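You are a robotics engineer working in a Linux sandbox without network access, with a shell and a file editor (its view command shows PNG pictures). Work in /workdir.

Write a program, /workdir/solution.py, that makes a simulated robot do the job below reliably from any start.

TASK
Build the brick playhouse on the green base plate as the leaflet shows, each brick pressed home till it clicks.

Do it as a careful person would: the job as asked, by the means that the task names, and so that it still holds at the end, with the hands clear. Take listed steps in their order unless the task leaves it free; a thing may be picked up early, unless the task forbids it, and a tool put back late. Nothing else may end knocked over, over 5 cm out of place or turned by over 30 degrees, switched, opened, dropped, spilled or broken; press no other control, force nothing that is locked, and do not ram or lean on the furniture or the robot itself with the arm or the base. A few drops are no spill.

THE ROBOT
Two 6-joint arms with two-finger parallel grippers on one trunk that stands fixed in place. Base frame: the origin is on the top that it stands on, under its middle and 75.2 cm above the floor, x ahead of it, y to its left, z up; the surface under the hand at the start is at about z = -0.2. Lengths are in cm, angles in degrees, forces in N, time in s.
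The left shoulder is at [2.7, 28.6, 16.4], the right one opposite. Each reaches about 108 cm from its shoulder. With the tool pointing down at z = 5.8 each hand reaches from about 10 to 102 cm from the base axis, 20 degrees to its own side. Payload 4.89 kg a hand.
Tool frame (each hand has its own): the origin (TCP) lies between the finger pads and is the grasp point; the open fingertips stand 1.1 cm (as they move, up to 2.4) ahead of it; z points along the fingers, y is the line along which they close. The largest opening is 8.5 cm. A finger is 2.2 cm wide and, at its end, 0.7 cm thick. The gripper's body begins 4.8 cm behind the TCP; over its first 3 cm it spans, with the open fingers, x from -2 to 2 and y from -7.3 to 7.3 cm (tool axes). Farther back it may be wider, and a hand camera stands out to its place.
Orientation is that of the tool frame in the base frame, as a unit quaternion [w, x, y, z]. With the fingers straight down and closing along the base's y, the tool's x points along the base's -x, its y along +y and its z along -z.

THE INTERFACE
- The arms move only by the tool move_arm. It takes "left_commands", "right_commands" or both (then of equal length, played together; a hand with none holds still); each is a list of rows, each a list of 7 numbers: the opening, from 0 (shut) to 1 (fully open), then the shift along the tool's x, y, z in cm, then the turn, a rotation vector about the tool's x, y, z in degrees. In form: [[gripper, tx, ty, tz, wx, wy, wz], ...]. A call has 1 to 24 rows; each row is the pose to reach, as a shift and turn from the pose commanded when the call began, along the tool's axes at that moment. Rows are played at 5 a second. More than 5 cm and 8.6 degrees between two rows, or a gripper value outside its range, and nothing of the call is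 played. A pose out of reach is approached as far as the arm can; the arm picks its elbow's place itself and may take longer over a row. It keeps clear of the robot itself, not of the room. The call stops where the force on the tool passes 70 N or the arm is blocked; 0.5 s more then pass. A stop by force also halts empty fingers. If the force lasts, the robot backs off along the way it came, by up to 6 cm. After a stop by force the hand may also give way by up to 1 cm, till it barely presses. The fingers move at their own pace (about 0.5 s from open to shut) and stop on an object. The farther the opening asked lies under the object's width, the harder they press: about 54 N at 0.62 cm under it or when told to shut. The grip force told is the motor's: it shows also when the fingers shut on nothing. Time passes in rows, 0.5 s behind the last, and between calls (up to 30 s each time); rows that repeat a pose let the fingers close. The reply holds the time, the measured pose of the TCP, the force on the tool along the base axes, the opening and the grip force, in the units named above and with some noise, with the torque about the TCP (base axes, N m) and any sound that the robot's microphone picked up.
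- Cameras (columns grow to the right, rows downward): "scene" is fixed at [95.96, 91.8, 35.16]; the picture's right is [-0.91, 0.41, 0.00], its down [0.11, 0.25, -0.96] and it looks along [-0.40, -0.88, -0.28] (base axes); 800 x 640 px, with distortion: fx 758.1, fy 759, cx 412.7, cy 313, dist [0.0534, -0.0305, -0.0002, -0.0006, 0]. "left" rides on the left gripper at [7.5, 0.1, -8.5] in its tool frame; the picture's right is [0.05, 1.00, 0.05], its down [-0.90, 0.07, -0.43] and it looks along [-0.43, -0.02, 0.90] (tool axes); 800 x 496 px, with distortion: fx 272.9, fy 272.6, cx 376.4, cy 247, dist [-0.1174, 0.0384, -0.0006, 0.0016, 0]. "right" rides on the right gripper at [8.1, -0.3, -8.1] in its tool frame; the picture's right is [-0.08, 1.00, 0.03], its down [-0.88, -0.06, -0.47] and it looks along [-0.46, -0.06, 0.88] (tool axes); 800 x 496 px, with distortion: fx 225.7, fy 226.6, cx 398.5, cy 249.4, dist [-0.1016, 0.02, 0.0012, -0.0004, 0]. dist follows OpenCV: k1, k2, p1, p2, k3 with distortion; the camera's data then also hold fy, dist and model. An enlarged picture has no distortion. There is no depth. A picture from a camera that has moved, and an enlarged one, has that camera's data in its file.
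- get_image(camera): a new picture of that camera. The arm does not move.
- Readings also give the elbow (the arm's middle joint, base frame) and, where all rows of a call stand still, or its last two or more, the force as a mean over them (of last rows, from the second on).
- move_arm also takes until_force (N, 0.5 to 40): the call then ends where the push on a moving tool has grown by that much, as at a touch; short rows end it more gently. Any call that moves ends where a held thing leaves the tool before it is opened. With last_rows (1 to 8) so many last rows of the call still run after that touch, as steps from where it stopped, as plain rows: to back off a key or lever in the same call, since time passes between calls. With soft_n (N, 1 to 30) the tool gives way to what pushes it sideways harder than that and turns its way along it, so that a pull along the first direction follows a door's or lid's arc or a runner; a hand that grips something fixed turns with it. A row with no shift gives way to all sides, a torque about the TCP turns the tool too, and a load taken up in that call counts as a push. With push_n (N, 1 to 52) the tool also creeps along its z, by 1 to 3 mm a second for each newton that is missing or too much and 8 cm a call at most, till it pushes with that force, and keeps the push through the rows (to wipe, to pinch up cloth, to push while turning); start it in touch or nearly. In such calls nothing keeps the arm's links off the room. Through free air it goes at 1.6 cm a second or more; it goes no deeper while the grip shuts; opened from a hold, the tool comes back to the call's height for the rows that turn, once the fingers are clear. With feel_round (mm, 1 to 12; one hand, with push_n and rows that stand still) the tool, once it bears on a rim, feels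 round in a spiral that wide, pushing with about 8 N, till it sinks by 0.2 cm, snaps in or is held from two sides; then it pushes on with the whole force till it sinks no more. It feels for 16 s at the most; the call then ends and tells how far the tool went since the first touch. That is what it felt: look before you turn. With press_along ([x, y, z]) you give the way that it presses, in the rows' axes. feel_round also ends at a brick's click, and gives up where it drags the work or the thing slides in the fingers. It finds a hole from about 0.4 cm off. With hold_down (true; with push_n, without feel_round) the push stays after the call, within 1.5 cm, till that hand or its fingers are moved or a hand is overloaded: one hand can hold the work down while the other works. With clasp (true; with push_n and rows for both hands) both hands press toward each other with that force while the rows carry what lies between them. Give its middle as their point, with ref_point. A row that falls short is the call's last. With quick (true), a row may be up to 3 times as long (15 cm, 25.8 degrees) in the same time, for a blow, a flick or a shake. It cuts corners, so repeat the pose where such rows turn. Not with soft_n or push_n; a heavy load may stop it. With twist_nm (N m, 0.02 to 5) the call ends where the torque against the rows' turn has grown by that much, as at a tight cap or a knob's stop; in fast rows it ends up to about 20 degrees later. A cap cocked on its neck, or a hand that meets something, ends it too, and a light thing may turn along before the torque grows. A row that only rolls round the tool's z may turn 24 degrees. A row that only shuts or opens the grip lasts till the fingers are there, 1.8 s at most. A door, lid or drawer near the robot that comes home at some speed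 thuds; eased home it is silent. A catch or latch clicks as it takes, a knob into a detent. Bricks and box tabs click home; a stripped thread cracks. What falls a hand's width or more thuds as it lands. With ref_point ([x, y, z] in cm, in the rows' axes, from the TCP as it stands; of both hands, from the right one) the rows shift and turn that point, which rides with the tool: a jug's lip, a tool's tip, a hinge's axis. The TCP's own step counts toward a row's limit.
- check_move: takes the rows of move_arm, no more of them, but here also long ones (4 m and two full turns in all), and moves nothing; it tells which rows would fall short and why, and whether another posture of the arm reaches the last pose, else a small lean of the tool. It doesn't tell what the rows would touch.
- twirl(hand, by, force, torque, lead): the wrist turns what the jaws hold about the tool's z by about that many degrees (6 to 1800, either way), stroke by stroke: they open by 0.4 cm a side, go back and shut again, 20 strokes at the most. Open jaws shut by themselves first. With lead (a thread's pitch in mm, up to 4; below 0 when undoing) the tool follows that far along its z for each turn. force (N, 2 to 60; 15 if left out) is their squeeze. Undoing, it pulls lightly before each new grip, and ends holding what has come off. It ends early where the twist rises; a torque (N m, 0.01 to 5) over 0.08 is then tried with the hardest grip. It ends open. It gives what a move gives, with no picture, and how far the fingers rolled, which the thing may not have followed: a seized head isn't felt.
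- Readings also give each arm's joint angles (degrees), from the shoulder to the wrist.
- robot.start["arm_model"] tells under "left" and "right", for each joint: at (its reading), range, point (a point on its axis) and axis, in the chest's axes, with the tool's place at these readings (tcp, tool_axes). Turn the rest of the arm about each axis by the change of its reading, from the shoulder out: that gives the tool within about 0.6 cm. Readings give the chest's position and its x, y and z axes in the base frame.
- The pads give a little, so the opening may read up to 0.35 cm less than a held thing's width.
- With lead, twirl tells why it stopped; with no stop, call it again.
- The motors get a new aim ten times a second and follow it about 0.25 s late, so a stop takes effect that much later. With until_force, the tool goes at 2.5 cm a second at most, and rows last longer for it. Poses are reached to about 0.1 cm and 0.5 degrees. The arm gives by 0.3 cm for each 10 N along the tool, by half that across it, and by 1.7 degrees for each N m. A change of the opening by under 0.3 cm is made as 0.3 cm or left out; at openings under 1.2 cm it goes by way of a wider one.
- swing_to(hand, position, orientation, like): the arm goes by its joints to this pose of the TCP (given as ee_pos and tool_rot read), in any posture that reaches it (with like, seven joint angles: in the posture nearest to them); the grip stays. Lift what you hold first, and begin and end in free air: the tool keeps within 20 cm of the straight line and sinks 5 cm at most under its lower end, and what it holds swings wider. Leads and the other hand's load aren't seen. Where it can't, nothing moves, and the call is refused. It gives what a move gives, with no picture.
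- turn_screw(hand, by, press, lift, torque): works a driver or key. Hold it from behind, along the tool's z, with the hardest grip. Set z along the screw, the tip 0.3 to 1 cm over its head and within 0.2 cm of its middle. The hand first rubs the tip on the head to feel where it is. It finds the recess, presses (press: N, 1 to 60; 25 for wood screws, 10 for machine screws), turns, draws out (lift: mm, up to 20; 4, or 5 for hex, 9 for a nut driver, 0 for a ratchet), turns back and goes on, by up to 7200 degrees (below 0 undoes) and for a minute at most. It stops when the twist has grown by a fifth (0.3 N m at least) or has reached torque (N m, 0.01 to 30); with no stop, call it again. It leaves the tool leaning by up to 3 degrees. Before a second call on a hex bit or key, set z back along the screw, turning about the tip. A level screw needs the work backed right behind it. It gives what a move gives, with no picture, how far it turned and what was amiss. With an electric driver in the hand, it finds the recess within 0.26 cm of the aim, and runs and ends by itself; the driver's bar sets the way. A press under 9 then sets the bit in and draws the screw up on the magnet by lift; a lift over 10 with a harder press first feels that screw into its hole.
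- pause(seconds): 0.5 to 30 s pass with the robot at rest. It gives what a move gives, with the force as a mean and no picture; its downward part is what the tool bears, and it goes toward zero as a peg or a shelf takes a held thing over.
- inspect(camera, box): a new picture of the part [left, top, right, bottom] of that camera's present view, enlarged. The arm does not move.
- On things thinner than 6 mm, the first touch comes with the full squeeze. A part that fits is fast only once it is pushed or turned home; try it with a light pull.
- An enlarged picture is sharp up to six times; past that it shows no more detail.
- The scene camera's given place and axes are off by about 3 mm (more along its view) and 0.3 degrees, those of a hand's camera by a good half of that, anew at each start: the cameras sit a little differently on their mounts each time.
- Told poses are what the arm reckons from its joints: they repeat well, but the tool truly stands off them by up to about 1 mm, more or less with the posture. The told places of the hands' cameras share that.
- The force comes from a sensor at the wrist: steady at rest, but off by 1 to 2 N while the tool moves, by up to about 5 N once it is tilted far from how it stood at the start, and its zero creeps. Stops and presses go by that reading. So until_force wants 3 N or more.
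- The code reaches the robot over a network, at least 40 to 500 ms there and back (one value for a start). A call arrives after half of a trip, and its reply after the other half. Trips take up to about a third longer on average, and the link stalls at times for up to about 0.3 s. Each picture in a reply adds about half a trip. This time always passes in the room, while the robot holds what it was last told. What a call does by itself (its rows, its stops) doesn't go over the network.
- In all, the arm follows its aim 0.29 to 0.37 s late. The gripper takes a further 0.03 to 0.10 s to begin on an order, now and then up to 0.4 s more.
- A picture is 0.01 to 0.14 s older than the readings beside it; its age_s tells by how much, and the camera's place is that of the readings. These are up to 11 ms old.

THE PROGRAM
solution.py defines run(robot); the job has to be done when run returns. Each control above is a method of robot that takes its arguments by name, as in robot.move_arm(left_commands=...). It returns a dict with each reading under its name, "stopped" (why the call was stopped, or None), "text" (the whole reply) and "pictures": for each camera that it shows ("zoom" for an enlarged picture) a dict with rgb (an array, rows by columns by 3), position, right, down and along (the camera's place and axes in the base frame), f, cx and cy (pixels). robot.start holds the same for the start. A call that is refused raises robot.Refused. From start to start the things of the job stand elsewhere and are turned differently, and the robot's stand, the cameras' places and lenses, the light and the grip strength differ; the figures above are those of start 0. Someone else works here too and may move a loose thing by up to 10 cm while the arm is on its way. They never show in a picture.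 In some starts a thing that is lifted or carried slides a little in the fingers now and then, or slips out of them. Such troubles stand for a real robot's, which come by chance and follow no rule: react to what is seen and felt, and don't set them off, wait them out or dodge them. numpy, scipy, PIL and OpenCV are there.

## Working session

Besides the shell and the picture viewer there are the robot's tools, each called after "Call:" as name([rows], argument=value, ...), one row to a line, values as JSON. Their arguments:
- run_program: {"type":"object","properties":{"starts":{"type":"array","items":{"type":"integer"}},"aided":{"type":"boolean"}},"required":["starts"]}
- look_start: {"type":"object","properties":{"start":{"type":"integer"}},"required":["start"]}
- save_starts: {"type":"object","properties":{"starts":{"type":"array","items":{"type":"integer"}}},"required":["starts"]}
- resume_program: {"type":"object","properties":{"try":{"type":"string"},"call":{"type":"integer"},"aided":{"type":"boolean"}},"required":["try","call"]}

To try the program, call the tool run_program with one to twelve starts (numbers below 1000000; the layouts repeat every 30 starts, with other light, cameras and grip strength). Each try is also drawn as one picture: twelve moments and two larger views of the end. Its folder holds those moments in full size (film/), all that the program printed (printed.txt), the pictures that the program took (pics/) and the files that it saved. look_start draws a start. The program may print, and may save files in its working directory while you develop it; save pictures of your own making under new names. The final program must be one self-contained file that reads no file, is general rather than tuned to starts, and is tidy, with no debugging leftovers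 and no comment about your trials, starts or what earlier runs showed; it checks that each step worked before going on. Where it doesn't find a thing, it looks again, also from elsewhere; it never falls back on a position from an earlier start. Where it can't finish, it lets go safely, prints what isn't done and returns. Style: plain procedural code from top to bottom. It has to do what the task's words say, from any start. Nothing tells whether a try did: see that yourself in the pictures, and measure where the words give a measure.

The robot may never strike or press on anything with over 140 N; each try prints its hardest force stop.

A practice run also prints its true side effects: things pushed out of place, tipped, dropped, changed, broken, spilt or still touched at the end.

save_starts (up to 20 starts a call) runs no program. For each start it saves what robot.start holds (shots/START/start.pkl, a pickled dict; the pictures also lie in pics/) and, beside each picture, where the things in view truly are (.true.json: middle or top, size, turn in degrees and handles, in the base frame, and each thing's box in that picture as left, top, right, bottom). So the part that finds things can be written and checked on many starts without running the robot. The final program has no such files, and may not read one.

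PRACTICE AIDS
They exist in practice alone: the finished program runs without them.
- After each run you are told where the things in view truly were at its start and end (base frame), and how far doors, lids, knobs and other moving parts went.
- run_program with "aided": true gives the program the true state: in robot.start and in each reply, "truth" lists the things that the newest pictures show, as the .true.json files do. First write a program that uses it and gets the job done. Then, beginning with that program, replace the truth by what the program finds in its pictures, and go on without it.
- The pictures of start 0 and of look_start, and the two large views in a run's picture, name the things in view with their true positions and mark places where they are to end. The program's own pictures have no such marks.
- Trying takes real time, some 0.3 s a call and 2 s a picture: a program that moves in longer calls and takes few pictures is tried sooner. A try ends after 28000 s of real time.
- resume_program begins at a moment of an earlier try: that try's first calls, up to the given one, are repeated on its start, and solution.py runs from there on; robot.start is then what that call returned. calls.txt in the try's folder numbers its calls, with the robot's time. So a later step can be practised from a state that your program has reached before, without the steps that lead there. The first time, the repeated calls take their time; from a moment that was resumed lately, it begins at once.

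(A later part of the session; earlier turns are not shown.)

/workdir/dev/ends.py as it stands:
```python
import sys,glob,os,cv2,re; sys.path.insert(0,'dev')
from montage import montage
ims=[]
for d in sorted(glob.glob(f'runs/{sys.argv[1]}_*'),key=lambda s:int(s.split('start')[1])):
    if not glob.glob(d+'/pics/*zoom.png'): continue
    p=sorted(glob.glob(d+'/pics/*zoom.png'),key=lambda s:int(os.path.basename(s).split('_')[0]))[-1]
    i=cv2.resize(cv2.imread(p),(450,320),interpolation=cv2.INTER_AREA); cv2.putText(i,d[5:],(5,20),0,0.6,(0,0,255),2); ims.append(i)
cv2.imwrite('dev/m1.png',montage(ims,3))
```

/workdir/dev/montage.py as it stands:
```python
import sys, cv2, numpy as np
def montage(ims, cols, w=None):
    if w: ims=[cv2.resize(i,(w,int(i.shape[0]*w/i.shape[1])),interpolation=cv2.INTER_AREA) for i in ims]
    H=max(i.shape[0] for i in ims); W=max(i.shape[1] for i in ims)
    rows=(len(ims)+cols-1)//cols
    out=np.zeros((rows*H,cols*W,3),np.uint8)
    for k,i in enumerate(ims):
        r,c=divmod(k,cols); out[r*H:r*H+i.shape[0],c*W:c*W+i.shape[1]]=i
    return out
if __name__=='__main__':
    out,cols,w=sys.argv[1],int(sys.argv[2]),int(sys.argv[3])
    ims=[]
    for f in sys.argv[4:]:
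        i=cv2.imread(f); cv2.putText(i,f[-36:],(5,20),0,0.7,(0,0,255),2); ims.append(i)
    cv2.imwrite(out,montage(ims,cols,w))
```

View /workdir/dev/m1.png

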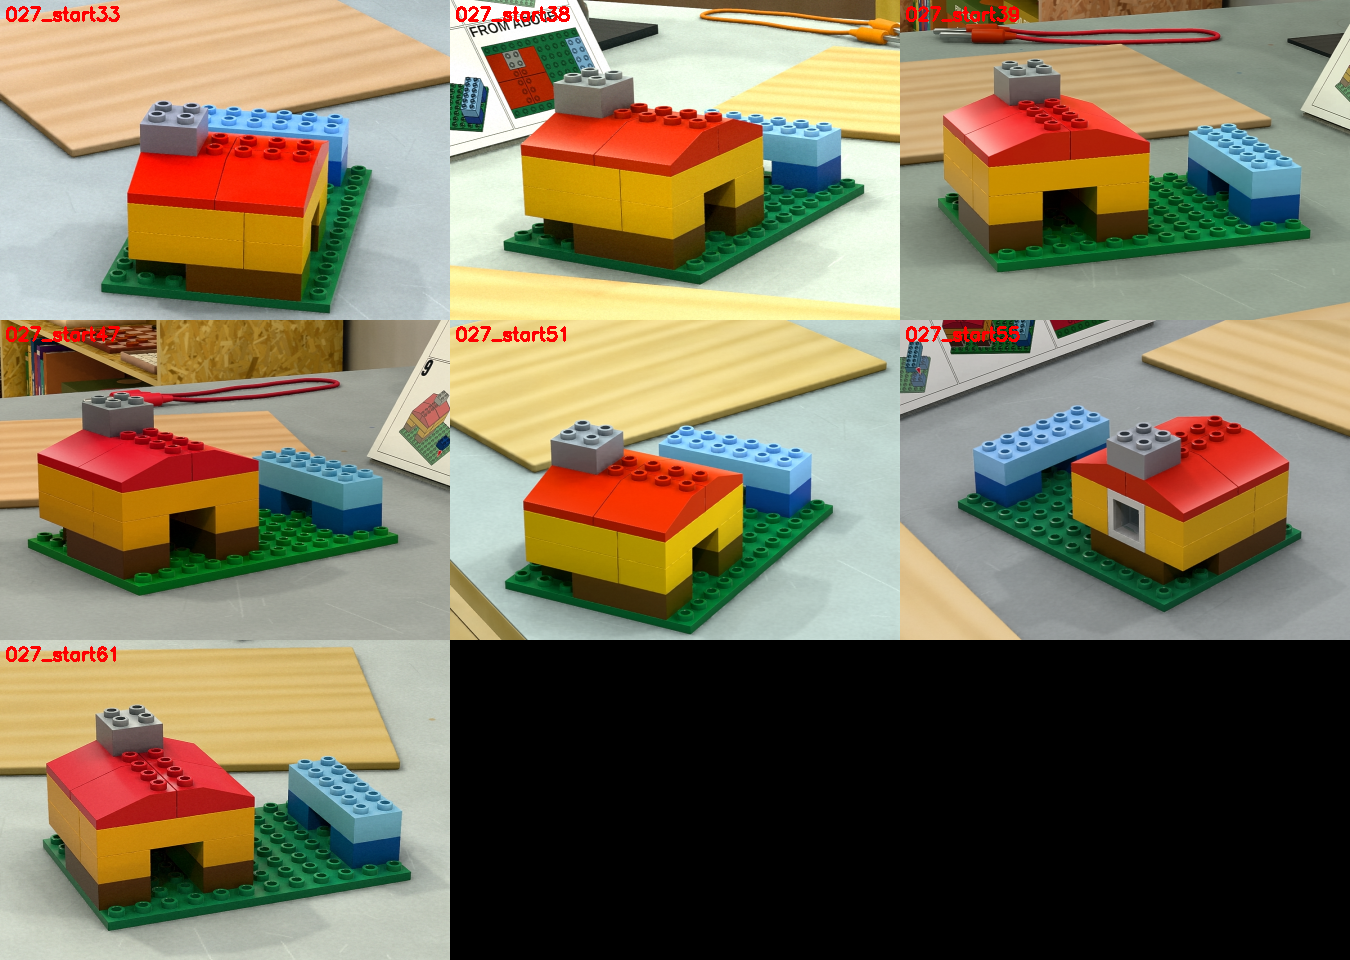

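Call:
run_program(starts=[49,35,36,37,40,41,42,43,44,45,46,48])

```text
start 49: the program ran to its end; ended at 1107 s after 617 calls; force stops 0; side effects: none; picture: runs/030_start49/film.png
truly, at the start (base frame, cm): green base plate middle [49.2, 6.5, -0.2], turned 58.0 degrees; brown two-by-four brick middle [37.2, -39.6, 0.9], turned -38.0 degrees; brown two-by-four brick middle [45.6, -23.4, 1.2], turned 81.0 degrees; brown two-by-four brick middle [70.0, 34.3, 1.2], turned -10.0 degrees; white one-by-two window frame middle [59.8, -40.1, 2.2], turned -135.0 degrees; yellow two-by-four brick middle [47.0, 24.7, 1.2], turned 93.0 degrees; yellow two-by-four brick middle [68.9, 47.8, 0.9], turned 42.0 degrees; yellow two-by-two brick middle [44.4, -14.7, 1.2], turned 70.0 degrees; yellow two-by-two brick middle [64.6, 29.2, 1.2], turned -123.0 degrees; yellow two-by-four brick middle [35.1, -19.3, 1.2], turned -157.0 degrees; yellow two-by-four brick middle [76.1, 46.2, 0.9], turned -108.0 degrees; yellow two-by-six brick middle [55.7, 22.8, 1.2], turned 172.0 degrees; red three-by-three sloped brick middle [63.3, -21.9, 1.2], turned 173.0 degrees; red three-by-three sloped brick middle [54.1, -31.5, 1.2], turned -9.0 degrees; red three-by-three sloped brick middle [37.6, -31.3, 1.2], turned -180.0 degrees; red three-by-three sloped brick middle [53.6, -18.0, 1.2], turned 169.0 degrees
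truly, at the end (base frame, cm): green base plate middle [53.1, 1.2, -0.2], turned 56.0 degrees; brown two-by-four brick middle [58.5, 3.5, 1.0], turned 56.0 degrees; brown two-by-four brick middle [56.2, 8.8, 1.0], turned 146.0 degrees; brown two-by-four brick middle [52.7, 3.5, 1.0], turned -34.0 degrees; white one-by-two window frame middle [59.1, 3.0, 3.9], turned -124.0 degrees; yellow two-by-four brick middle [55.4, 1.7, 3.0], turned -34.0 degrees; yellow two-by-four brick middle [58.9, 7.0, 4.9], turned 146.0 degrees; yellow two-by-two brick middle [54.9, 9.7, 3.0], turned 146.0 degrees; yellow two-by-two brick middle [51.4, 4.4, 3.0], turned 146.0 degrees; yellow two-by-four brick middle [58.9, 7.0, 3.0], turned 146.0 degrees; yellow two-by-four brick middle [55.4, 1.7, 4.9], turned 146.0 degrees; yellow two-by-six brick middle [53.1, 7.0, 4.9], turned -124.0 degrees; red three-by-three sloped brick middle [56.5, 1.9, 6.8], turned -124.0 degrees; red three-by-three sloped brick middle [59.1, 5.9, 6.8], turned 56.0 degrees; red three-by-three sloped brick middle [55.1, 8.6, 6.8], turned 56.0 degrees; red three-by-three sloped brick middle [52.5, 4.6, 6.8], turned -124.0 degrees
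built 19 real 1545

start 35: the program ran to its end; ended at 873 s after 558 calls; force stops 0; side effects: none; picture: runs/030_start35/film.png
truly, at the start (base frame, cm): green base plate middle [54.7, -1.7, 0.2], turned -8.0 degrees; brown two-by-four brick middle [42.5, -21.6, 1.6], turned -168.0 degrees; brown two-by-four brick middle [36.5, -27.5, 1.6], turned -63.0 degrees; brown two-by-four brick middle [65.8, 30.6, 1.6], turned 45.0 degrees; white one-by-two window frame middle [64.4, -37.6, 2.6], turned 144.0 degrees; yellow two-by-four brick middle [59.5, 27.1, 1.6], turned -103.0 degrees; yellow two-by-four brick middle [45.8, -37.7, 1.6], turned 1.0 degrees; yellow two-by-two brick middle [33.6, -20.1, 1.6], turned -24.0 degrees; yellow two-by-two brick middle [57.3, 42.4, 0.8], turned -120.0 degrees; yellow two-by-four brick middle [46.5, 29.7, 1.6], turned 52.0 degrees; yellow two-by-four brick middle [53.0, 18.7, 1.6], turned -136.0 degrees; yellow two-by-six brick middle [42.5, 40.1, 1.6], turned -64.0 degrees; red three-by-three sloped brick middle [50.2, -22.0, 1.6], turned -13.0 degrees; red three-by-three sloped brick middle [55.5, -43.3, 1.6], turned 145.0 degrees; red three-by-three sloped brick middle [35.7, -42.3, 1.6], turned 161.0 degrees; red three-by-three sloped brick middle [60.3, -24.9, 1.6], turned -81.0 degrees
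truly, at the end (base frame, cm): green base plate middle [55.1, -2.0, 0.2], turned -8.0 degrees; brown two-by-four brick middle [63.2, -1.6, 1.5], turned -98.0 degrees; brown two-by-four brick middle [59.4, -5.9, 1.5], turned -8.0 degrees; brown two-by-four brick middle [56.9, -0.7, 1.5], turned 82.0 degrees; white one-by-two window frame middle [59.3, -6.7, 4.4], turned -8.0 degrees; yellow two-by-four brick middle [56.5, -3.8, 5.3], turned 82.0 degrees; yellow two-by-four brick middle [62.8, -4.7, 3.4], turned 82.0 degrees; yellow two-by-two brick middle [63.5, 0.0, 3.4], turned -8.0 degrees; yellow two-by-two brick middle [57.1, 0.9, 3.4], turned -8.0 degrees; yellow two-by-four brick middle [62.8, -4.7, 5.3], turned 82.0 degrees; yellow two-by-four brick middle [56.5, -3.8, 3.4], turned 82.0 degrees; yellow two-by-six brick middle [60.3, 0.5, 5.3], turned -8.0 degrees; red three-by-three sloped brick middle [62.6, -0.7, 7.2], turned -8.0 degrees; red three-by-three sloped brick middle [57.8, 0.0, 7.3], turned 172.0 degrees; red three-by-three sloped brick middle [57.1, -4.7, 7.3], turned 172.0 degrees; red three-by-three sloped brick middle [61.9, -5.4, 7.3], turned -8.0 degrees
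built 19 real 1130

start 36: the program ran to its end; ended at 1247 s after 712 calls; force stops 0; side effects: none; picture: runs/030_start36/film.png
truly, at the start (base frame, cm): green base plate middle [45.7, 2.5, 0.5], turned 125.0 degrees; brown two-by-four brick middle [63.2, -17.2, 2.0], turned -32.0 degrees; brown two-by-four brick middle [57.4, 35.7, 2.0], turned -35.0 degrees; brown two-by-four brick middle [62.3, 44.6, 2.0], turned -115.0 degrees; white one-by-two window frame middle [43.7, -39.7, 2.9], turned -99.0 degrees; yellow two-by-four brick middle [55.5, 43.6, 2.0], turned -15.0 degrees; yellow two-by-four brick middle [46.9, -18.5, 2.0], turned 9.0 degrees; yellow two-by-two brick middle [38.8, -17.3, 2.0], turned 159.0 degrees; yellow two-by-two brick middle [74.4, 44.8, 1.6], turned -72.0 degrees; yellow two-by-four brick middle [36.0, -24.0, 2.0], turned -43.0 degrees; yellow two-by-four brick middle [70.7, 28.5, 2.0], turned -85.0 degrees; yellow two-by-six brick middle [45.9, 37.9, 2.0], turned -106.0 degrees; red three-by-three sloped brick middle [54.4, -18.2, 2.0], turned 28.0 degrees; red three-by-three sloped brick middle [49.0, -40.5, 2.0], turned -90.0 degrees; red three-by-three sloped brick middle [38.5, -35.5, 2.0], turned 53.0 degrees; red three-by-three sloped brick middle [55.0, -25.8, 2.0], turned -26.0 degrees
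truly, at the end (base frame, cm): green base plate middle [53.9, 4.1, 0.5], turned 122.0 degrees; brown two-by-four brick middle [56.1, 3.6, 1.8], turned 32.0 degrees; brown two-by-four brick middle [53.7, -1.6, 1.8], turned -58.0 degrees; brown two-by-four brick middle [59.5, -1.8, 1.8], turned -148.0 degrees; white one-by-two window frame middle [53.1, -2.1, 4.7], turned -58.0 degrees; yellow two-by-four brick middle [56.8, -3.5, 3.7], turned -148.0 degrees; yellow two-by-four brick middle [53.4, 1.9, 5.7], turned 32.0 degrees; yellow two-by-two brick middle [60.9, -1.0, 3.7], turned 122.0 degrees; yellow two-by-two brick middle [57.5, 4.5, 3.7], turned 122.0 degrees; yellow two-by-four brick middle [56.8, -3.5, 5.7], turned -148.0 degrees; yellow two-by-four brick middle [53.4, 1.9, 3.7], turned -148.0 degrees; yellow two-by-six brick middle [59.2, 1.7, 5.7], turned 122.0 degrees; red three-by-three sloped brick middle [59.8, -0.7, 7.6], turned -58.0 degrees; red three-by-three sloped brick middle [53.2, 0.8, 7.6], turned 122.0 degrees; red three-by-three sloped brick middle [57.2, 3.4, 7.6], turned 122.0 degrees; red three-by-three sloped brick middle [55.7, -3.3, 7.6], turned -58.0 degrees
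built 19 real 1563

start 37: the program ran to its end; ended at 1044 s after 603 calls; force stops 0; side effects: none; picture: runs/030_start37/film.png
truly, at the start (base frame, cm): green base plate middle [54.9, 4.2, 0.1], turned 112.0 degrees; brown two-by-four brick middle [59.3, 51.9, 1.6], turned 54.0 degrees; brown two-by-four brick middle [39.3, -17.2, 1.6], turned -101.0 degrees; brown two-by-four brick middle [48.9, -15.0, 1.6], turned -16.0 degrees; white one-by-two window frame middle [64.4, -36.5, 2.5], turned 136.0 degrees; yellow two-by-four brick middle [50.0, 52.2, 1.6], turned -167.0 degrees; yellow two-by-four brick middle [43.9, -30.2, 1.6], turned -176.0 degrees; yellow two-by-two brick middle [43.7, -25.4, 1.6], turned -76.0 degrees; yellow two-by-two brick middle [52.3, 31.2, 1.6], turned 172.0 degrees; yellow two-by-four brick middle [47.5, 39.1, 1.6], turned 85.0 degrees; yellow two-by-four brick middle [63.5, 29.4, 1.6], turned 29.0 degrees; yellow two-by-six brick middle [41.2, 53.2, 1.6], turned 115.0 degrees; red three-by-three sloped brick middle [60.4, -14.8, 1.6], turned 17.0 degrees; red three-by-three sloped brick middle [62.2, -29.3, 1.6], turned 147.0 degrees; red three-by-three sloped brick middle [34.8, -31.2, 1.6], turned 46.0 degrees; red three-by-three sloped brick middle [54.0, -25.1, 1.6], turned 118.0 degrees
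truly, at the end (base frame, cm): green base plate middle [54.9, 3.9, 0.1], turned 111.0 degrees; brown two-by-four brick middle [53.6, -1.8, 1.4], turned -69.0 degrees; brown two-by-four brick middle [59.2, -3.0, 1.4], turned -159.0 degrees; brown two-by-four brick middle [56.9, 2.9, 1.4], turned 21.0 degrees; white one-by-two window frame middle [52.9, -2.1, 4.3], turned 111.0 degrees; yellow two-by-four brick middle [56.2, -4.2, 3.3], turned 21.0 degrees; yellow two-by-four brick middle [56.2, -4.2, 5.2], turned 21.0 degrees; yellow two-by-two brick middle [58.4, 3.5, 3.3], turned -159.0 degrees; yellow two-by-two brick middle [60.7, -2.4, 3.3], turned -69.0 degrees; yellow two-by-four brick middle [53.9, 1.8, 3.3], turned -159.0 degrees; yellow two-by-four brick middle [53.9, 1.8, 5.2], turned -159.0 degrees; yellow two-by-six brick middle [59.6, 0.5, 5.3], turned -69.0 degrees; red three-by-three sloped brick middle [55.2, -3.7, 7.2], turned -69.0 degrees; red three-by-three sloped brick middle [59.7, -2.0, 7.2], turned -69.0 degrees; red three-by-three sloped brick middle [58.0, 2.5, 7.2], turned 111.0 degrees; red three-by-three sloped brick middle [53.5, 0.8, 7.2], turned 111.0 degrees
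built 19 real 1357

start 40: the program ran to its end; ended at 1135 s after 607 calls; force stops 0; side effects: none; picture: runs/030_start40/film.png
truly, at the start (base frame, cm): green base plate middle [46.3, 1.5, 0.3], turned 35.0 degrees; brown two-by-four brick middle [74.0, -42.6, 1.4], turned 56.0 degrees; brown two-by-four brick middle [41.7, 31.0, 1.8], turned -87.0 degrees; brown two-by-four brick middle [40.4, 17.1, 1.6], turned -101.0 degrees; white one-by-two window frame middle [53.9, -21.4, 2.7], turned -151.0 degrees; yellow two-by-four brick middle [50.9, 41.6, 1.8], turned 46.0 degrees; yellow two-by-four brick middle [54.3, 36.1, 1.8], turned -88.0 degrees; yellow two-by-two brick middle [39.5, -22.2, 1.8], turned 40.0 degrees; yellow two-by-two brick middle [59.3, 36.7, 1.8], turned -143.0 degrees; yellow two-by-four brick middle [47.4, -34.8, 1.8], turned 59.0 degrees; yellow two-by-four brick middle [44.2, -26.4, 1.8], turned -147.0 degrees; yellow two-by-six brick middle [47.6, 25.8, 1.8], turned -90.0 degrees; red three-by-three sloped brick middle [60.6, -18.4, 1.8], turned 7.0 degrees; red three-by-three sloped brick middle [66.5, -40.2, 1.8], turned -133.0 degrees; red three-by-three sloped brick middle [49.2, -43.1, 1.8], turned -75.0 degrees; red three-by-three sloped brick middle [58.7, -29.5, 1.8], turned -37.0 degrees
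truly, at the end (base frame, cm): green base plate middle [46.2, 1.8, 0.3], turned 33.0 degrees; brown two-by-four brick middle [52.0, 7.5, 1.6], turned 124.0 degrees; brown two-by-four brick middle [52.0, 1.7, 1.6], turned -147.0 degrees; brown two-by-four brick middle [46.7, 4.0, 1.6], turned -57.0 degrees; white one-by-two window frame middle [52.4, 1.1, 4.5], turned -147.0 degrees; yellow two-by-four brick middle [53.8, 4.8, 3.5], turned 123.0 degrees; yellow two-by-four brick middle [53.8, 4.8, 5.5], turned -57.0 degrees; yellow two-by-two brick middle [51.1, 8.9, 3.5], turned 33.0 degrees; yellow two-by-two brick middle [45.8, 5.3, 3.5], turned -57.0 degrees; yellow two-by-four brick middle [48.4, 1.3, 5.5], turned -57.0 degrees; yellow two-by-four brick middle [48.4, 1.3, 3.5], turned 123.0 degrees; yellow two-by-six brick middle [48.5, 7.1, 5.5], turned -147.0 degrees; red three-by-three sloped brick middle [53.6, 3.7, 7.4], turned 33.0 degrees; red three-by-three sloped brick middle [49.5, 1.1, 7.4], turned -147.0 degrees; red three-by-three sloped brick middle [50.9, 7.7, 7.4], turned 33.0 degrees; red three-by-three sloped brick middle [46.9, 5.1, 7.4], turned -147.0 degrees
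built 19 real 1456

start 41: the program ran to its end; ended at 1078 s after 626 calls; force stops 0; side effects: none; picture: runs/030_start41/film.png
truly, at the start (base frame, cm): green base plate middle [47.2, 11.1, -0.1], turned -178.0 degrees; brown two-by-four brick middle [53.0, -38.2, 1.4], turned 81.0 degrees; brown two-by-four brick middle [48.6, -14.4, 1.4], turned 121.0 degrees; brown two-by-four brick middle [67.2, 48.6, 1.4], turned 103.0 degrees; white one-by-two window frame middle [65.9, -19.3, 2.3], turned 68.0 degrees; yellow two-by-four brick middle [60.6, 49.1, 1.4], turned -56.0 degrees; yellow two-by-four brick middle [63.5, 31.1, 1.4], turned 117.0 degrees; yellow two-by-two brick middle [39.5, -10.1, 1.4], turned 63.0 degrees; yellow two-by-two brick middle [68.4, 40.3, 1.4], turned 100.0 degrees; yellow two-by-four brick middle [42.8, -22.3, 1.4], turned -74.0 degrees; yellow two-by-four brick middle [52.1, 50.0, 1.4], turned 14.0 degrees; yellow two-by-six brick middle [57.9, 40.1, 1.4], turned -5.0 degrees; red three-by-three sloped brick middle [60.1, -15.2, 1.4], turned -165.0 degrees; red three-by-three sloped brick middle [55.0, -28.7, 1.4], turned 24.0 degrees; red three-by-three sloped brick middle [43.2, -39.2, 1.1], turned 33.0 degrees; red three-by-three sloped brick middle [56.5, -21.9, 1.4], turned -12.0 degrees
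truly, at the end (base frame, cm): green base plate middle [47.1, 10.7, -0.1], turned -178.0 degrees; brown two-by-four brick middle [52.0, 7.7, 1.2], turned 2.0 degrees; brown two-by-four brick middle [55.1, 12.6, 1.2], turned -88.0 degrees; brown two-by-four brick middle [48.7, 12.4, 1.2], turned -88.0 degrees; white one-by-two window frame middle [52.0, 6.9, 4.1], turned 2.0 degrees; yellow two-by-four brick middle [48.8, 9.2, 3.1], turned -88.0 degrees; yellow two-by-four brick middle [48.8, 9.2, 5.1], turned 92.0 degrees; yellow two-by-two brick middle [55.0, 14.2, 3.1], turned 2.0 degrees; yellow two-by-two brick middle [48.6, 14.0, 3.1], turned 92.0 degrees; yellow two-by-four brick middle [55.2, 9.4, 5.1], turned -88.0 degrees; yellow two-by-four brick middle [55.2, 9.4, 3.1], turned -88.0 degrees; yellow two-by-six brick middle [51.8, 14.1, 5.1], turned 2.0 degrees; red three-by-three sloped brick middle [49.6, 8.4, 7.0], turned -178.0 degrees; red three-by-three sloped brick middle [49.4, 13.2, 7.0], turned -178.0 degrees; red three-by-three sloped brick middle [54.4, 8.5, 7.0], turned 2.0 degrees; red three-by-three sloped brick middle [54.2, 13.3, 7.0], turned 2.0 degrees
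built 19 real 1395

start 42: the program ran to its end; ended at 986 s after 573 calls; force stops 0; side effects: none; picture: runs/030_start42/film.png
truly, at the start (base frame, cm): green base plate middle [44.9, 6.5, 0.1], turned 15.0 degrees; brown two-by-four brick middle [43.3, -35.3, 1.6], turned -70.0 degrees; brown two-by-four brick middle [46.6, -25.4, 1.6], turned -151.0 degrees; brown two-by-four brick middle [49.2, 44.0, 1.6], turned -25.0 degrees; white one-by-two window frame middle [60.9, -43.8, 2.5], turned -49.0 degrees; yellow two-by-four brick middle [60.3, 45.1, 1.6], turned 106.0 degrees; yellow two-by-four brick middle [34.5, 20.3, 1.3], turned 171.0 degrees; yellow two-by-two brick middle [42.6, -20.0, 1.6], turned -40.0 degrees; yellow two-by-two brick middle [67.7, 42.9, 1.6], turned -44.0 degrees; yellow two-by-four brick middle [49.8, -18.0, 1.6], turned 65.0 degrees; yellow two-by-four brick middle [53.1, 21.4, 1.6], turned 131.0 degrees; yellow two-by-six brick middle [62.4, 21.4, 1.6], turned -109.0 degrees; red three-by-three sloped brick middle [58.0, -26.8, 1.6], turned -81.0 degrees; red three-by-three sloped brick middle [53.8, -37.6, 1.6], turned 66.0 degrees; red three-by-three sloped brick middle [36.0, -34.0, 1.6], turned 48.0 degrees; red three-by-three sloped brick middle [56.8, -18.9, 1.6], turned -137.0 degrees
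truly, at the end (base frame, cm): green base plate middle [45.3, 6.3, 0.1], turned 14.0 degrees; brown two-by-four brick middle [46.5, 8.2, 1.4], turned 104.0 degrees; brown two-by-four brick middle [52.7, 9.8, 1.4], turned -76.0 degrees; brown two-by-four brick middle [50.8, 4.4, 1.4], turned 14.0 degrees; white one-by-two window frame middle [51.0, 3.6, 4.3], turned -166.0 degrees; yellow two-by-four brick middle [53.5, 6.7, 3.3], turned 104.0 degrees; yellow two-by-four brick middle [47.3, 5.1, 5.3], turned -76.0 degrees; yellow two-by-two brick middle [46.1, 9.8, 3.3], turned 104.0 degrees; yellow two-by-two brick middle [52.3, 11.4, 3.3], turned 104.0 degrees; yellow two-by-four brick middle [53.5, 6.7, 5.3], turned 104.0 degrees; yellow two-by-four brick middle [47.3, 5.1, 3.3], turned 104.0 degrees; yellow two-by-six brick middle [49.2, 10.6, 5.3], turned -166.0 degrees; red three-by-three sloped brick middle [48.3, 4.6, 7.2], turned -166.0 degrees; red three-by-three sloped brick middle [47.1, 9.2, 7.2], turned -166.0 degrees; red three-by-three sloped brick middle [52.9, 5.7, 7.2], turned 14.0 degrees; red three-by-three sloped brick middle [51.7, 10.4, 7.2], turned 14.0 degrees
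built 19 real 1213

start 43: the program ran to its end; ended at 941 s after 580 calls; force stops 0; side effects: none; picture: runs/030_start43/film.png
truly, at the start (base frame, cm): green base plate middle [51.1, 3.6, 0.5], turned -51.0 degrees; brown two-by-four brick middle [49.4, -23.7, 2.0], turned -49.0 degrees; brown two-by-four brick middle [42.2, -28.1, 2.0], turned 17.0 degrees; brown two-by-four brick middle [65.0, 24.3, 2.0], turned 97.0 degrees; white one-by-two window frame middle [71.4, -36.2, 2.9], turned 116.0 degrees; yellow two-by-four brick middle [47.6, 23.5, 2.0], turned -150.0 degrees; yellow two-by-four brick middle [39.6, 41.2, 2.0], turned -159.0 degrees; yellow two-by-two brick middle [38.4, -18.9, 2.0], turned -104.0 degrees; yellow two-by-two brick middle [54.2, 45.0, 2.0], turned 59.0 degrees; yellow two-by-four brick middle [57.2, 23.4, 2.0], turned -82.0 degrees; yellow two-by-four brick middle [54.1, -15.8, 2.0], turned -162.0 degrees; yellow two-by-six brick middle [55.6, 35.0, 2.0], turned 114.0 degrees; red three-by-three sloped brick middle [61.5, -15.3, 2.0], turned 95.0 degrees; red three-by-three sloped brick middle [57.3, -38.6, 2.0], turned -158.0 degrees; red three-by-three sloped brick middle [49.1, -38.1, 2.0], turned -28.0 degrees; red three-by-three sloped brick middle [59.6, -25.3, 2.0], turned -145.0 degrees
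truly, at the end (base frame, cm): green base plate middle [51.2, 3.7, 0.5], turned -53.0 degrees; brown two-by-four brick middle [51.5, -2.1, 1.8], turned -53.0 degrees; brown two-by-four brick middle [57.2, -1.7, 1.8], turned 37.0 degrees; brown two-by-four brick middle [53.4, 3.4, 1.8], turned -143.0 degrees; white one-by-two window frame middle [50.8, -2.6, 4.7], turned 127.0 degrees; yellow two-by-four brick middle [54.7, -3.7, 3.7], turned -143.0 degrees; yellow two-by-four brick middle [50.8, 1.4, 3.7], turned 37.0 degrees; yellow two-by-two brick middle [58.5, -0.8, 3.7], turned -143.0 degrees; yellow two-by-two brick middle [54.7, 4.3, 3.7], turned 37.0 degrees; yellow two-by-four brick middle [54.7, -3.7, 5.7], turned -143.0 degrees; yellow two-by-four brick middle [50.8, 1.4, 5.7], turned -143.0 degrees; yellow two-by-six brick middle [56.6, 1.8, 5.7], turned 127.0 degrees; red three-by-three sloped brick middle [54.5, 3.2, 7.6], turned 127.0 degrees; red three-by-three sloped brick middle [57.4, -0.6, 7.6], turned -53.0 degrees; red three-by-three sloped brick middle [53.6, -3.5, 7.6], turned -53.0 degrees; red three-by-three sloped brick middle [50.7, 0.3, 7.6], turned 127.0 degrees
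built 19 real 1188

start 44: the program ran to its end; ended at 862 s after 576 calls; force stops 0; side effects: none; picture: runs/030_start44/film.png
truly, at the start (base frame, cm): green base plate middle [55.8, 5.0, 0.3], turned -14.0 degrees; brown two-by-four brick middle [49.9, 21.1, 1.7], turned -67.0 degrees; brown two-by-four brick middle [41.6, 40.8, 1.7], turned -139.0 degrees; brown two-by-four brick middle [66.9, -21.0, 1.7], turned -64.0 degrees; white one-by-two window frame middle [60.2, 27.7, 2.7], turned 40.0 degrees; yellow two-by-four brick middle [41.0, -35.8, 1.7], turned -92.0 degrees; yellow two-by-four brick middle [59.1, -17.8, 1.7], turned 173.0 degrees; yellow two-by-two brick middle [50.4, 32.9, 1.7], turned 88.0 degrees; yellow two-by-two brick middle [58.3, 22.1, 1.7], turned 53.0 degrees; yellow two-by-four brick middle [53.7, 42.9, 1.7], turned -97.0 degrees; yellow two-by-four brick middle [40.7, -15.0, 1.7], turned 34.0 degrees; yellow two-by-six brick middle [46.7, -34.7, 1.7], turned -109.0 degrees; red three-by-three sloped brick middle [69.4, 36.2, 1.7], turned -163.0 degrees; red three-by-three sloped brick middle [64.3, -46.4, 0.9], turned -109.0 degrees; red three-by-three sloped brick middle [41.6, 22.8, 1.7], turned -166.0 degrees; red three-by-three sloped brick middle [59.1, 34.3, 1.7], turned 4.0 degrees
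truly, at the end (base frame, cm): green base plate middle [56.1, 4.9, 0.3], turned -16.0 degrees; brown two-by-four brick middle [64.2, 4.3, 1.6], turned 74.0 degrees; brown two-by-four brick middle [59.9, 0.5, 1.6], turned 164.0 degrees; brown two-by-four brick middle [58.1, 6.0, 1.6], turned 74.0 degrees; white one-by-two window frame middle [59.7, -0.2, 4.5], turned -15.0 degrees; yellow two-by-four brick middle [57.2, 2.9, 5.4], turned -106.0 degrees; yellow two-by-four brick middle [57.2, 2.9, 3.5], turned 74.0 degrees; yellow two-by-two brick middle [64.7, 5.8, 3.5], turned -106.0 degrees; yellow two-by-two brick middle [58.5, 7.6, 3.5], turned 74.0 degrees; yellow two-by-four brick middle [63.4, 1.2, 3.5], turned -106.0 degrees; yellow two-by-four brick middle [63.4, 1.2, 5.4], turned 74.0 degrees; yellow two-by-six brick middle [61.6, 6.7, 5.4], turned 164.0 degrees; red three-by-three sloped brick middle [57.8, 1.9, 7.3], turned 164.0 degrees; red three-by-three sloped brick middle [59.1, 6.6, 7.3], turned 164.0 degrees; red three-by-three sloped brick middle [63.7, 5.3, 7.3], turned -15.0 degrees; red three-by-three sloped brick middle [62.4, 0.7, 7.3], turned -16.0 degrees
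built 19 real 1124

start 45: the program ran to its end; ended at 895 s after 555 calls; force stops 0; side effects: none; picture: runs/030_start45/film.png
truly, at the start (base frame, cm): green base plate middle [49.9, -5.6, 0.1], turned 178.0 degrees; brown two-by-four brick middle [55.2, -24.2, 1.6], turned 128.0 degrees; brown two-by-four brick middle [43.4, 15.9, 1.6], turned -39.0 degrees; brown two-by-four brick middle [58.2, 20.1, 1.6], turned 52.0 degrees; white one-by-two window frame middle [63.5, -36.1, 2.5], turned 25.0 degrees; yellow two-by-four brick middle [46.8, -34.6, 1.6], turned -19.0 degrees; yellow two-by-four brick middle [53.2, 42.8, 1.3], turned -73.0 degrees; yellow two-by-two brick middle [66.5, -22.7, 1.6], turned 85.0 degrees; yellow two-by-two brick middle [48.0, 42.8, 0.8], turned -20.0 degrees; yellow two-by-four brick middle [41.3, -37.9, 1.6], turned 147.0 degrees; yellow two-by-four brick middle [62.8, 39.2, 1.6], turned 62.0 degrees; yellow two-by-six brick middle [39.8, 26.0, 1.6], turned 73.0 degrees; red three-by-three sloped brick middle [66.5, -30.8, 1.6], turned -96.0 degrees; red three-by-three sloped brick middle [57.4, -46.6, 1.6], turned 8.0 degrees; red three-by-three sloped brick middle [43.8, -48.4, 1.6], turned -61.0 degrees; red three-by-three sloped brick middle [60.6, -28.3, 1.6], turned 77.0 degrees
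truly, at the end (base frame, cm): green base plate middle [49.9, -5.5, 0.1], turned 177.0 degrees; brown two-by-four brick middle [54.5, -8.9, 1.4], turned 177.0 degrees; brown two-by-four brick middle [58.0, -4.3, 1.4], turned 87.0 degrees; brown two-by-four brick middle [51.6, -4.0, 1.4], turned 87.0 degrees; white one-by-two window frame middle [54.5, -9.7, 4.3], turned -3.0 degrees; yellow two-by-four brick middle [51.4, -7.2, 5.2], turned -93.0 degrees; yellow two-by-four brick middle [57.8, -7.5, 3.3], turned -93.0 degrees; yellow two-by-two brick middle [51.7, -2.4, 3.3], turned 87.0 degrees; yellow two-by-two brick middle [58.1, -2.7, 3.3], turned -3.0 degrees; yellow two-by-four brick middle [57.8, -7.5, 5.2], turned 87.0 degrees; yellow two-by-four brick middle [51.4, -7.2, 3.3], turned -93.0 degrees; yellow two-by-six brick middle [54.9, -2.5, 5.2], turned -3.0 degrees; red three-by-three sloped brick middle [57.2, -3.5, 7.2], turned -3.0 degrees; red three-by-three sloped brick middle [57.0, -8.3, 7.2], turned -3.0 degrees; red three-by-three sloped brick middle [52.2, -8.0, 7.2], turned 177.0 degrees; red three-by-three sloped brick middle [52.4, -3.2, 7.2], turned 177.0 degrees
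built 19 real 1121

start 46: the program ran to its end; ended at 974 s after 570 calls; force stops 0; side effects: none; picture: runs/030_start46/film.png
truly, at the start (base frame, cm): green base plate middle [46.5, -5.2, -0.1], turned -38.0 degrees; brown two-by-four brick middle [45.4, -44.3, 1.3], turned 107.0 degrees; brown two-by-four brick middle [53.5, 41.3, 1.3], turned 32.0 degrees; brown two-by-four brick middle [67.5, 43.8, 1.3], turned 24.0 degrees; white one-by-two window frame middle [60.1, -41.0, 2.3], turned -119.0 degrees; yellow two-by-four brick middle [44.5, 38.5, 1.3], turned 9.0 degrees; yellow two-by-four brick middle [39.3, 39.3, 1.3], turned 96.0 degrees; yellow two-by-two brick middle [53.1, -41.1, 1.3], turned 118.0 degrees; yellow two-by-two brick middle [71.9, 31.3, 0.9], turned -84.0 degrees; yellow two-by-four brick middle [42.1, -29.3, 1.3], turned 70.0 degrees; yellow two-by-four brick middle [50.5, -25.8, 1.3], turned 102.0 degrees; yellow two-by-six brick middle [48.6, 21.9, 1.3], turned 58.0 degrees; red three-by-three sloped brick middle [63.8, -24.8, 1.3], turned -9.0 degrees; red three-by-three sloped brick middle [67.2, -48.5, 1.3], turned -98.0 degrees; red three-by-three sloped brick middle [66.1, -37.6, 1.3], turned -178.0 degrees; red three-by-three sloped brick middle [58.2, -31.2, 1.3], turned -42.0 degrees
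truly, at the end (base frame, cm): green base plate middle [46.6, -5.3, -0.1], turned -39.0 degrees; brown two-by-four brick middle [48.3, -10.8, 1.1], turned 141.0 degrees; brown two-by-four brick middle [53.8, -9.1, 1.1], turned 51.0 degrees; brown two-by-four brick middle [48.9, -5.1, 1.1], turned 51.0 degrees; white one-by-two window frame middle [47.8, -11.4, 4.0], turned 141.0 degrees; yellow two-by-four brick middle [46.8, -7.5, 3.1], turned -129.0 degrees; yellow two-by-four brick middle [51.8, -11.6, 3.1], turned 51.0 degrees; yellow two-by-two brick middle [54.8, -7.9, 3.1], turned -129.0 degrees; yellow two-by-two brick middle [49.9, -3.8, 3.1], turned -39.0 degrees; yellow two-by-four brick middle [46.8, -7.5, 5.0], turned 51.0 degrees; yellow two-by-four brick middle [51.8, -11.6, 5.0], turned 51.0 degrees; yellow two-by-six brick middle [52.4, -5.9, 5.0], turned -39.0 degrees; red three-by-three sloped brick middle [53.7, -8.0, 6.9], turned -39.0 degrees; red three-by-three sloped brick middle [50.0, -4.9, 6.9], turned 141.0 degrees; red three-by-three sloped brick middle [47.0, -8.7, 6.9], turned 141.0 degrees; red three-by-three sloped brick middle [50.7, -11.7, 6.9], turned -39.0 degrees
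built 19 real 1262

start 48: the program ran to its end; ended at 1088 s after 583 calls; force stops 0; side effects: none; picture: runs/030_start48/film.png
truly, at the start (base frame, cm): green base plate middle [50.6, 7.2, -0.1], turned 86.0 degrees; brown two-by-four brick middle [61.0, -10.3, 1.2], turned -117.0 degrees; brown two-by-four brick middle [49.8, 48.7, 1.4], turned 92.0 degrees; brown two-by-four brick middle [61.7, -24.4, 1.4], turned -5.0 degrees; white one-by-two window frame middle [66.4, 36.5, 2.3], turned 52.0 degrees; yellow two-by-four brick middle [36.4, -16.3, 1.4], turned 149.0 degrees; yellow two-by-four brick middle [53.8, -21.5, 1.4], turned -57.0 degrees; yellow two-by-two brick middle [44.3, 51.0, 1.4], turned 175.0 degrees; yellow two-by-two brick middle [52.1, 24.1, 1.1], turned -121.0 degrees; yellow two-by-four brick middle [40.4, 44.0, 1.4], turned 96.0 degrees; yellow two-by-four brick middle [57.2, -29.9, 1.4], turned 16.0 degrees; yellow two-by-six brick middle [46.8, -10.8, 1.4], turned -180.0 degrees; red three-by-three sloped brick middle [59.3, 36.8, 1.4], turned -58.0 degrees; red three-by-three sloped brick middle [57.8, 29.2, 1.4], turned -17.0 degrees; red three-by-three sloped brick middle [37.6, 33.5, 1.4], turned 97.0 degrees; red three-by-three sloped brick middle [57.6, 48.7, 1.4], turned 61.0 degrees
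truly, at the end (base frame, cm): green base plate middle [50.6, 7.2, -0.1], turned 87.0 degrees; brown two-by-four brick middle [54.1, 11.8, 1.2], turned -93.0 degrees; brown two-by-four brick middle [49.1, 8.9, 1.2], turned -3.0 degrees; brown two-by-four brick middle [49.5, 15.3, 1.2], turned -3.0 degrees; white one-by-two window frame middle [54.9, 11.8, 4.1], turned 87.0 degrees; yellow two-by-four brick middle [52.3, 8.7, 5.0], turned -3.0 degrees; yellow two-by-four brick middle [52.7, 15.1, 5.0], turned -4.0 degrees; yellow two-by-two brick middle [47.5, 9.0, 3.1], turned -93.0 degrees; yellow two-by-two brick middle [47.9, 15.4, 3.1], turned 177.0 degrees; yellow two-by-four brick middle [52.3, 8.7, 3.1], turned -3.0 degrees; yellow two-by-four brick middle [52.7, 15.1, 3.1], turned 177.0 degrees; yellow two-by-six brick middle [47.7, 12.2, 5.0], turned -93.0 degrees; red three-by-three sloped brick middle [48.3, 9.7, 7.0], turned -93.0 degrees; red three-by-three sloped brick middle [48.6, 14.5, 7.0], turned 87.0 degrees; red three-by-three sloped brick middle [53.1, 9.4, 7.0], turned -93.0 degrees; red three-by-three sloped brick middle [53.4, 14.2, 7.0], turned 87.0 degrees
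built 19 real 1329
```

```bash
cd /workdir; ls runs | sed 's/_start.*//' | sort | uniq -c | tail -6; python3 dev/sum.py 030; python3 dev/ends.py 030; python3 dev/stand.py 030
```

```text
      4 023
      3 024
      1 025
      2 026
      8 027
     12 030
030_start35 ok 19 clicks 19 Fmax 42.4 b4@129:noclick b14@385:top b15@418:top
030_start36 ok 19 clicks 19 Fmax 58.6 prep:CALFAIL b7@219:SLIP,LAY,find,hunt b8@263:LAY,find,RELAY b13@409:THUD,SLIP,LAY,find b14@451:top b15@483:topx4 b16@563:SLIP,noclick,LAY,find b17@609:noclick
030_start37 ok 19 clicks 19 Fmax 39.2 b12@343:noclick b14@403:top b15@435:top,LAY,find,RELAY
030_start40 ok 19 clicks 20 Fmax 40.9 prep:huntx10 b14@406:top b15@436:top b17@493:POP,top,noclick b18@537:noclick
030_start41 ok 19 clicks 19 Fmax 46.1 b4@132:noclick b5@161:TAKEFAIL b9@270:noclick b14@411:top b15@445:top b16@480:noclick b17@509:noclick b18@541:noclick,LAY,find,RELAY
030_start42 ok 19 clicks 19 Fmax 34.5 b14@379:top b15@411:top b16@442:noclick b17@471:noclick
030_start43 ok 19 clicks 19 Fmax 41.9 b12@330:SLIP,LAY,find b14@398:top b15@431:top,TAKEFAIL,find
030_start44 ok 19 clicks 19 Fmax 29.5 b14@383:top b15@414:top b17@470:noclick
030_start45 ok 19 clicks 19 Fmax 35.7 b4@128:noclick b14@383:top b15@414:top b18@494:noclick
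030_start46 ok 19 clicks 19 Fmax 32.6 prep:huntx3 b12@349:TAKEFAIL b14@401:top b15@431:top
030_start48 ok 19 clicks 20 Fmax 47.2 b14@393:top b15@424:top,low5 b17@488:noclick b18@520:POP
030_start49 ok 19 clicks 19 Fmax 39.1 prep:huntx20 b5@164:survey b14@429:top b15@461:top b16@492:top
030_start35 [24.8  2.2 -4.2] moved [ 1.7 -0.4 -4. ]
030_start36 [29.9  3.4 -5.8] moved [-0.8 -0.4  1.3]
030_start37 [30.2  6.2 -5.7] moved [-0.9  0.2 -0.1]
030_start40 [30.3 -6.   4.1] moved [-0.8  0.8  0.2]
030_start41 [31.8  3.1  0.8] moved [ 1.5 -0.1 -3.9]
030_start42 [26.9  4.7  0.6] moved [ 0.8 -0.3 -2.8]
030_start43 [29.1  2.2  2.1] moved [ 0.8 -0.3 -1.5]
030_start44 [27.6  3.5 -3.3] moved [ 0.9 -0.7 -3.5]
030_start45 [29.8 -1.   8.3] moved [-0.1  0.  -0.2]
030_start46 [ 31.    2.9 -13.4] moved [ 0.4 -0.4 -1. ]
030_start48 [29.1  5.9  0.2] moved [ 0.5  0.3 -2. ]
030_start49 [34.6 10.5 -7.6] moved [-0.2  2.   1.3]
```

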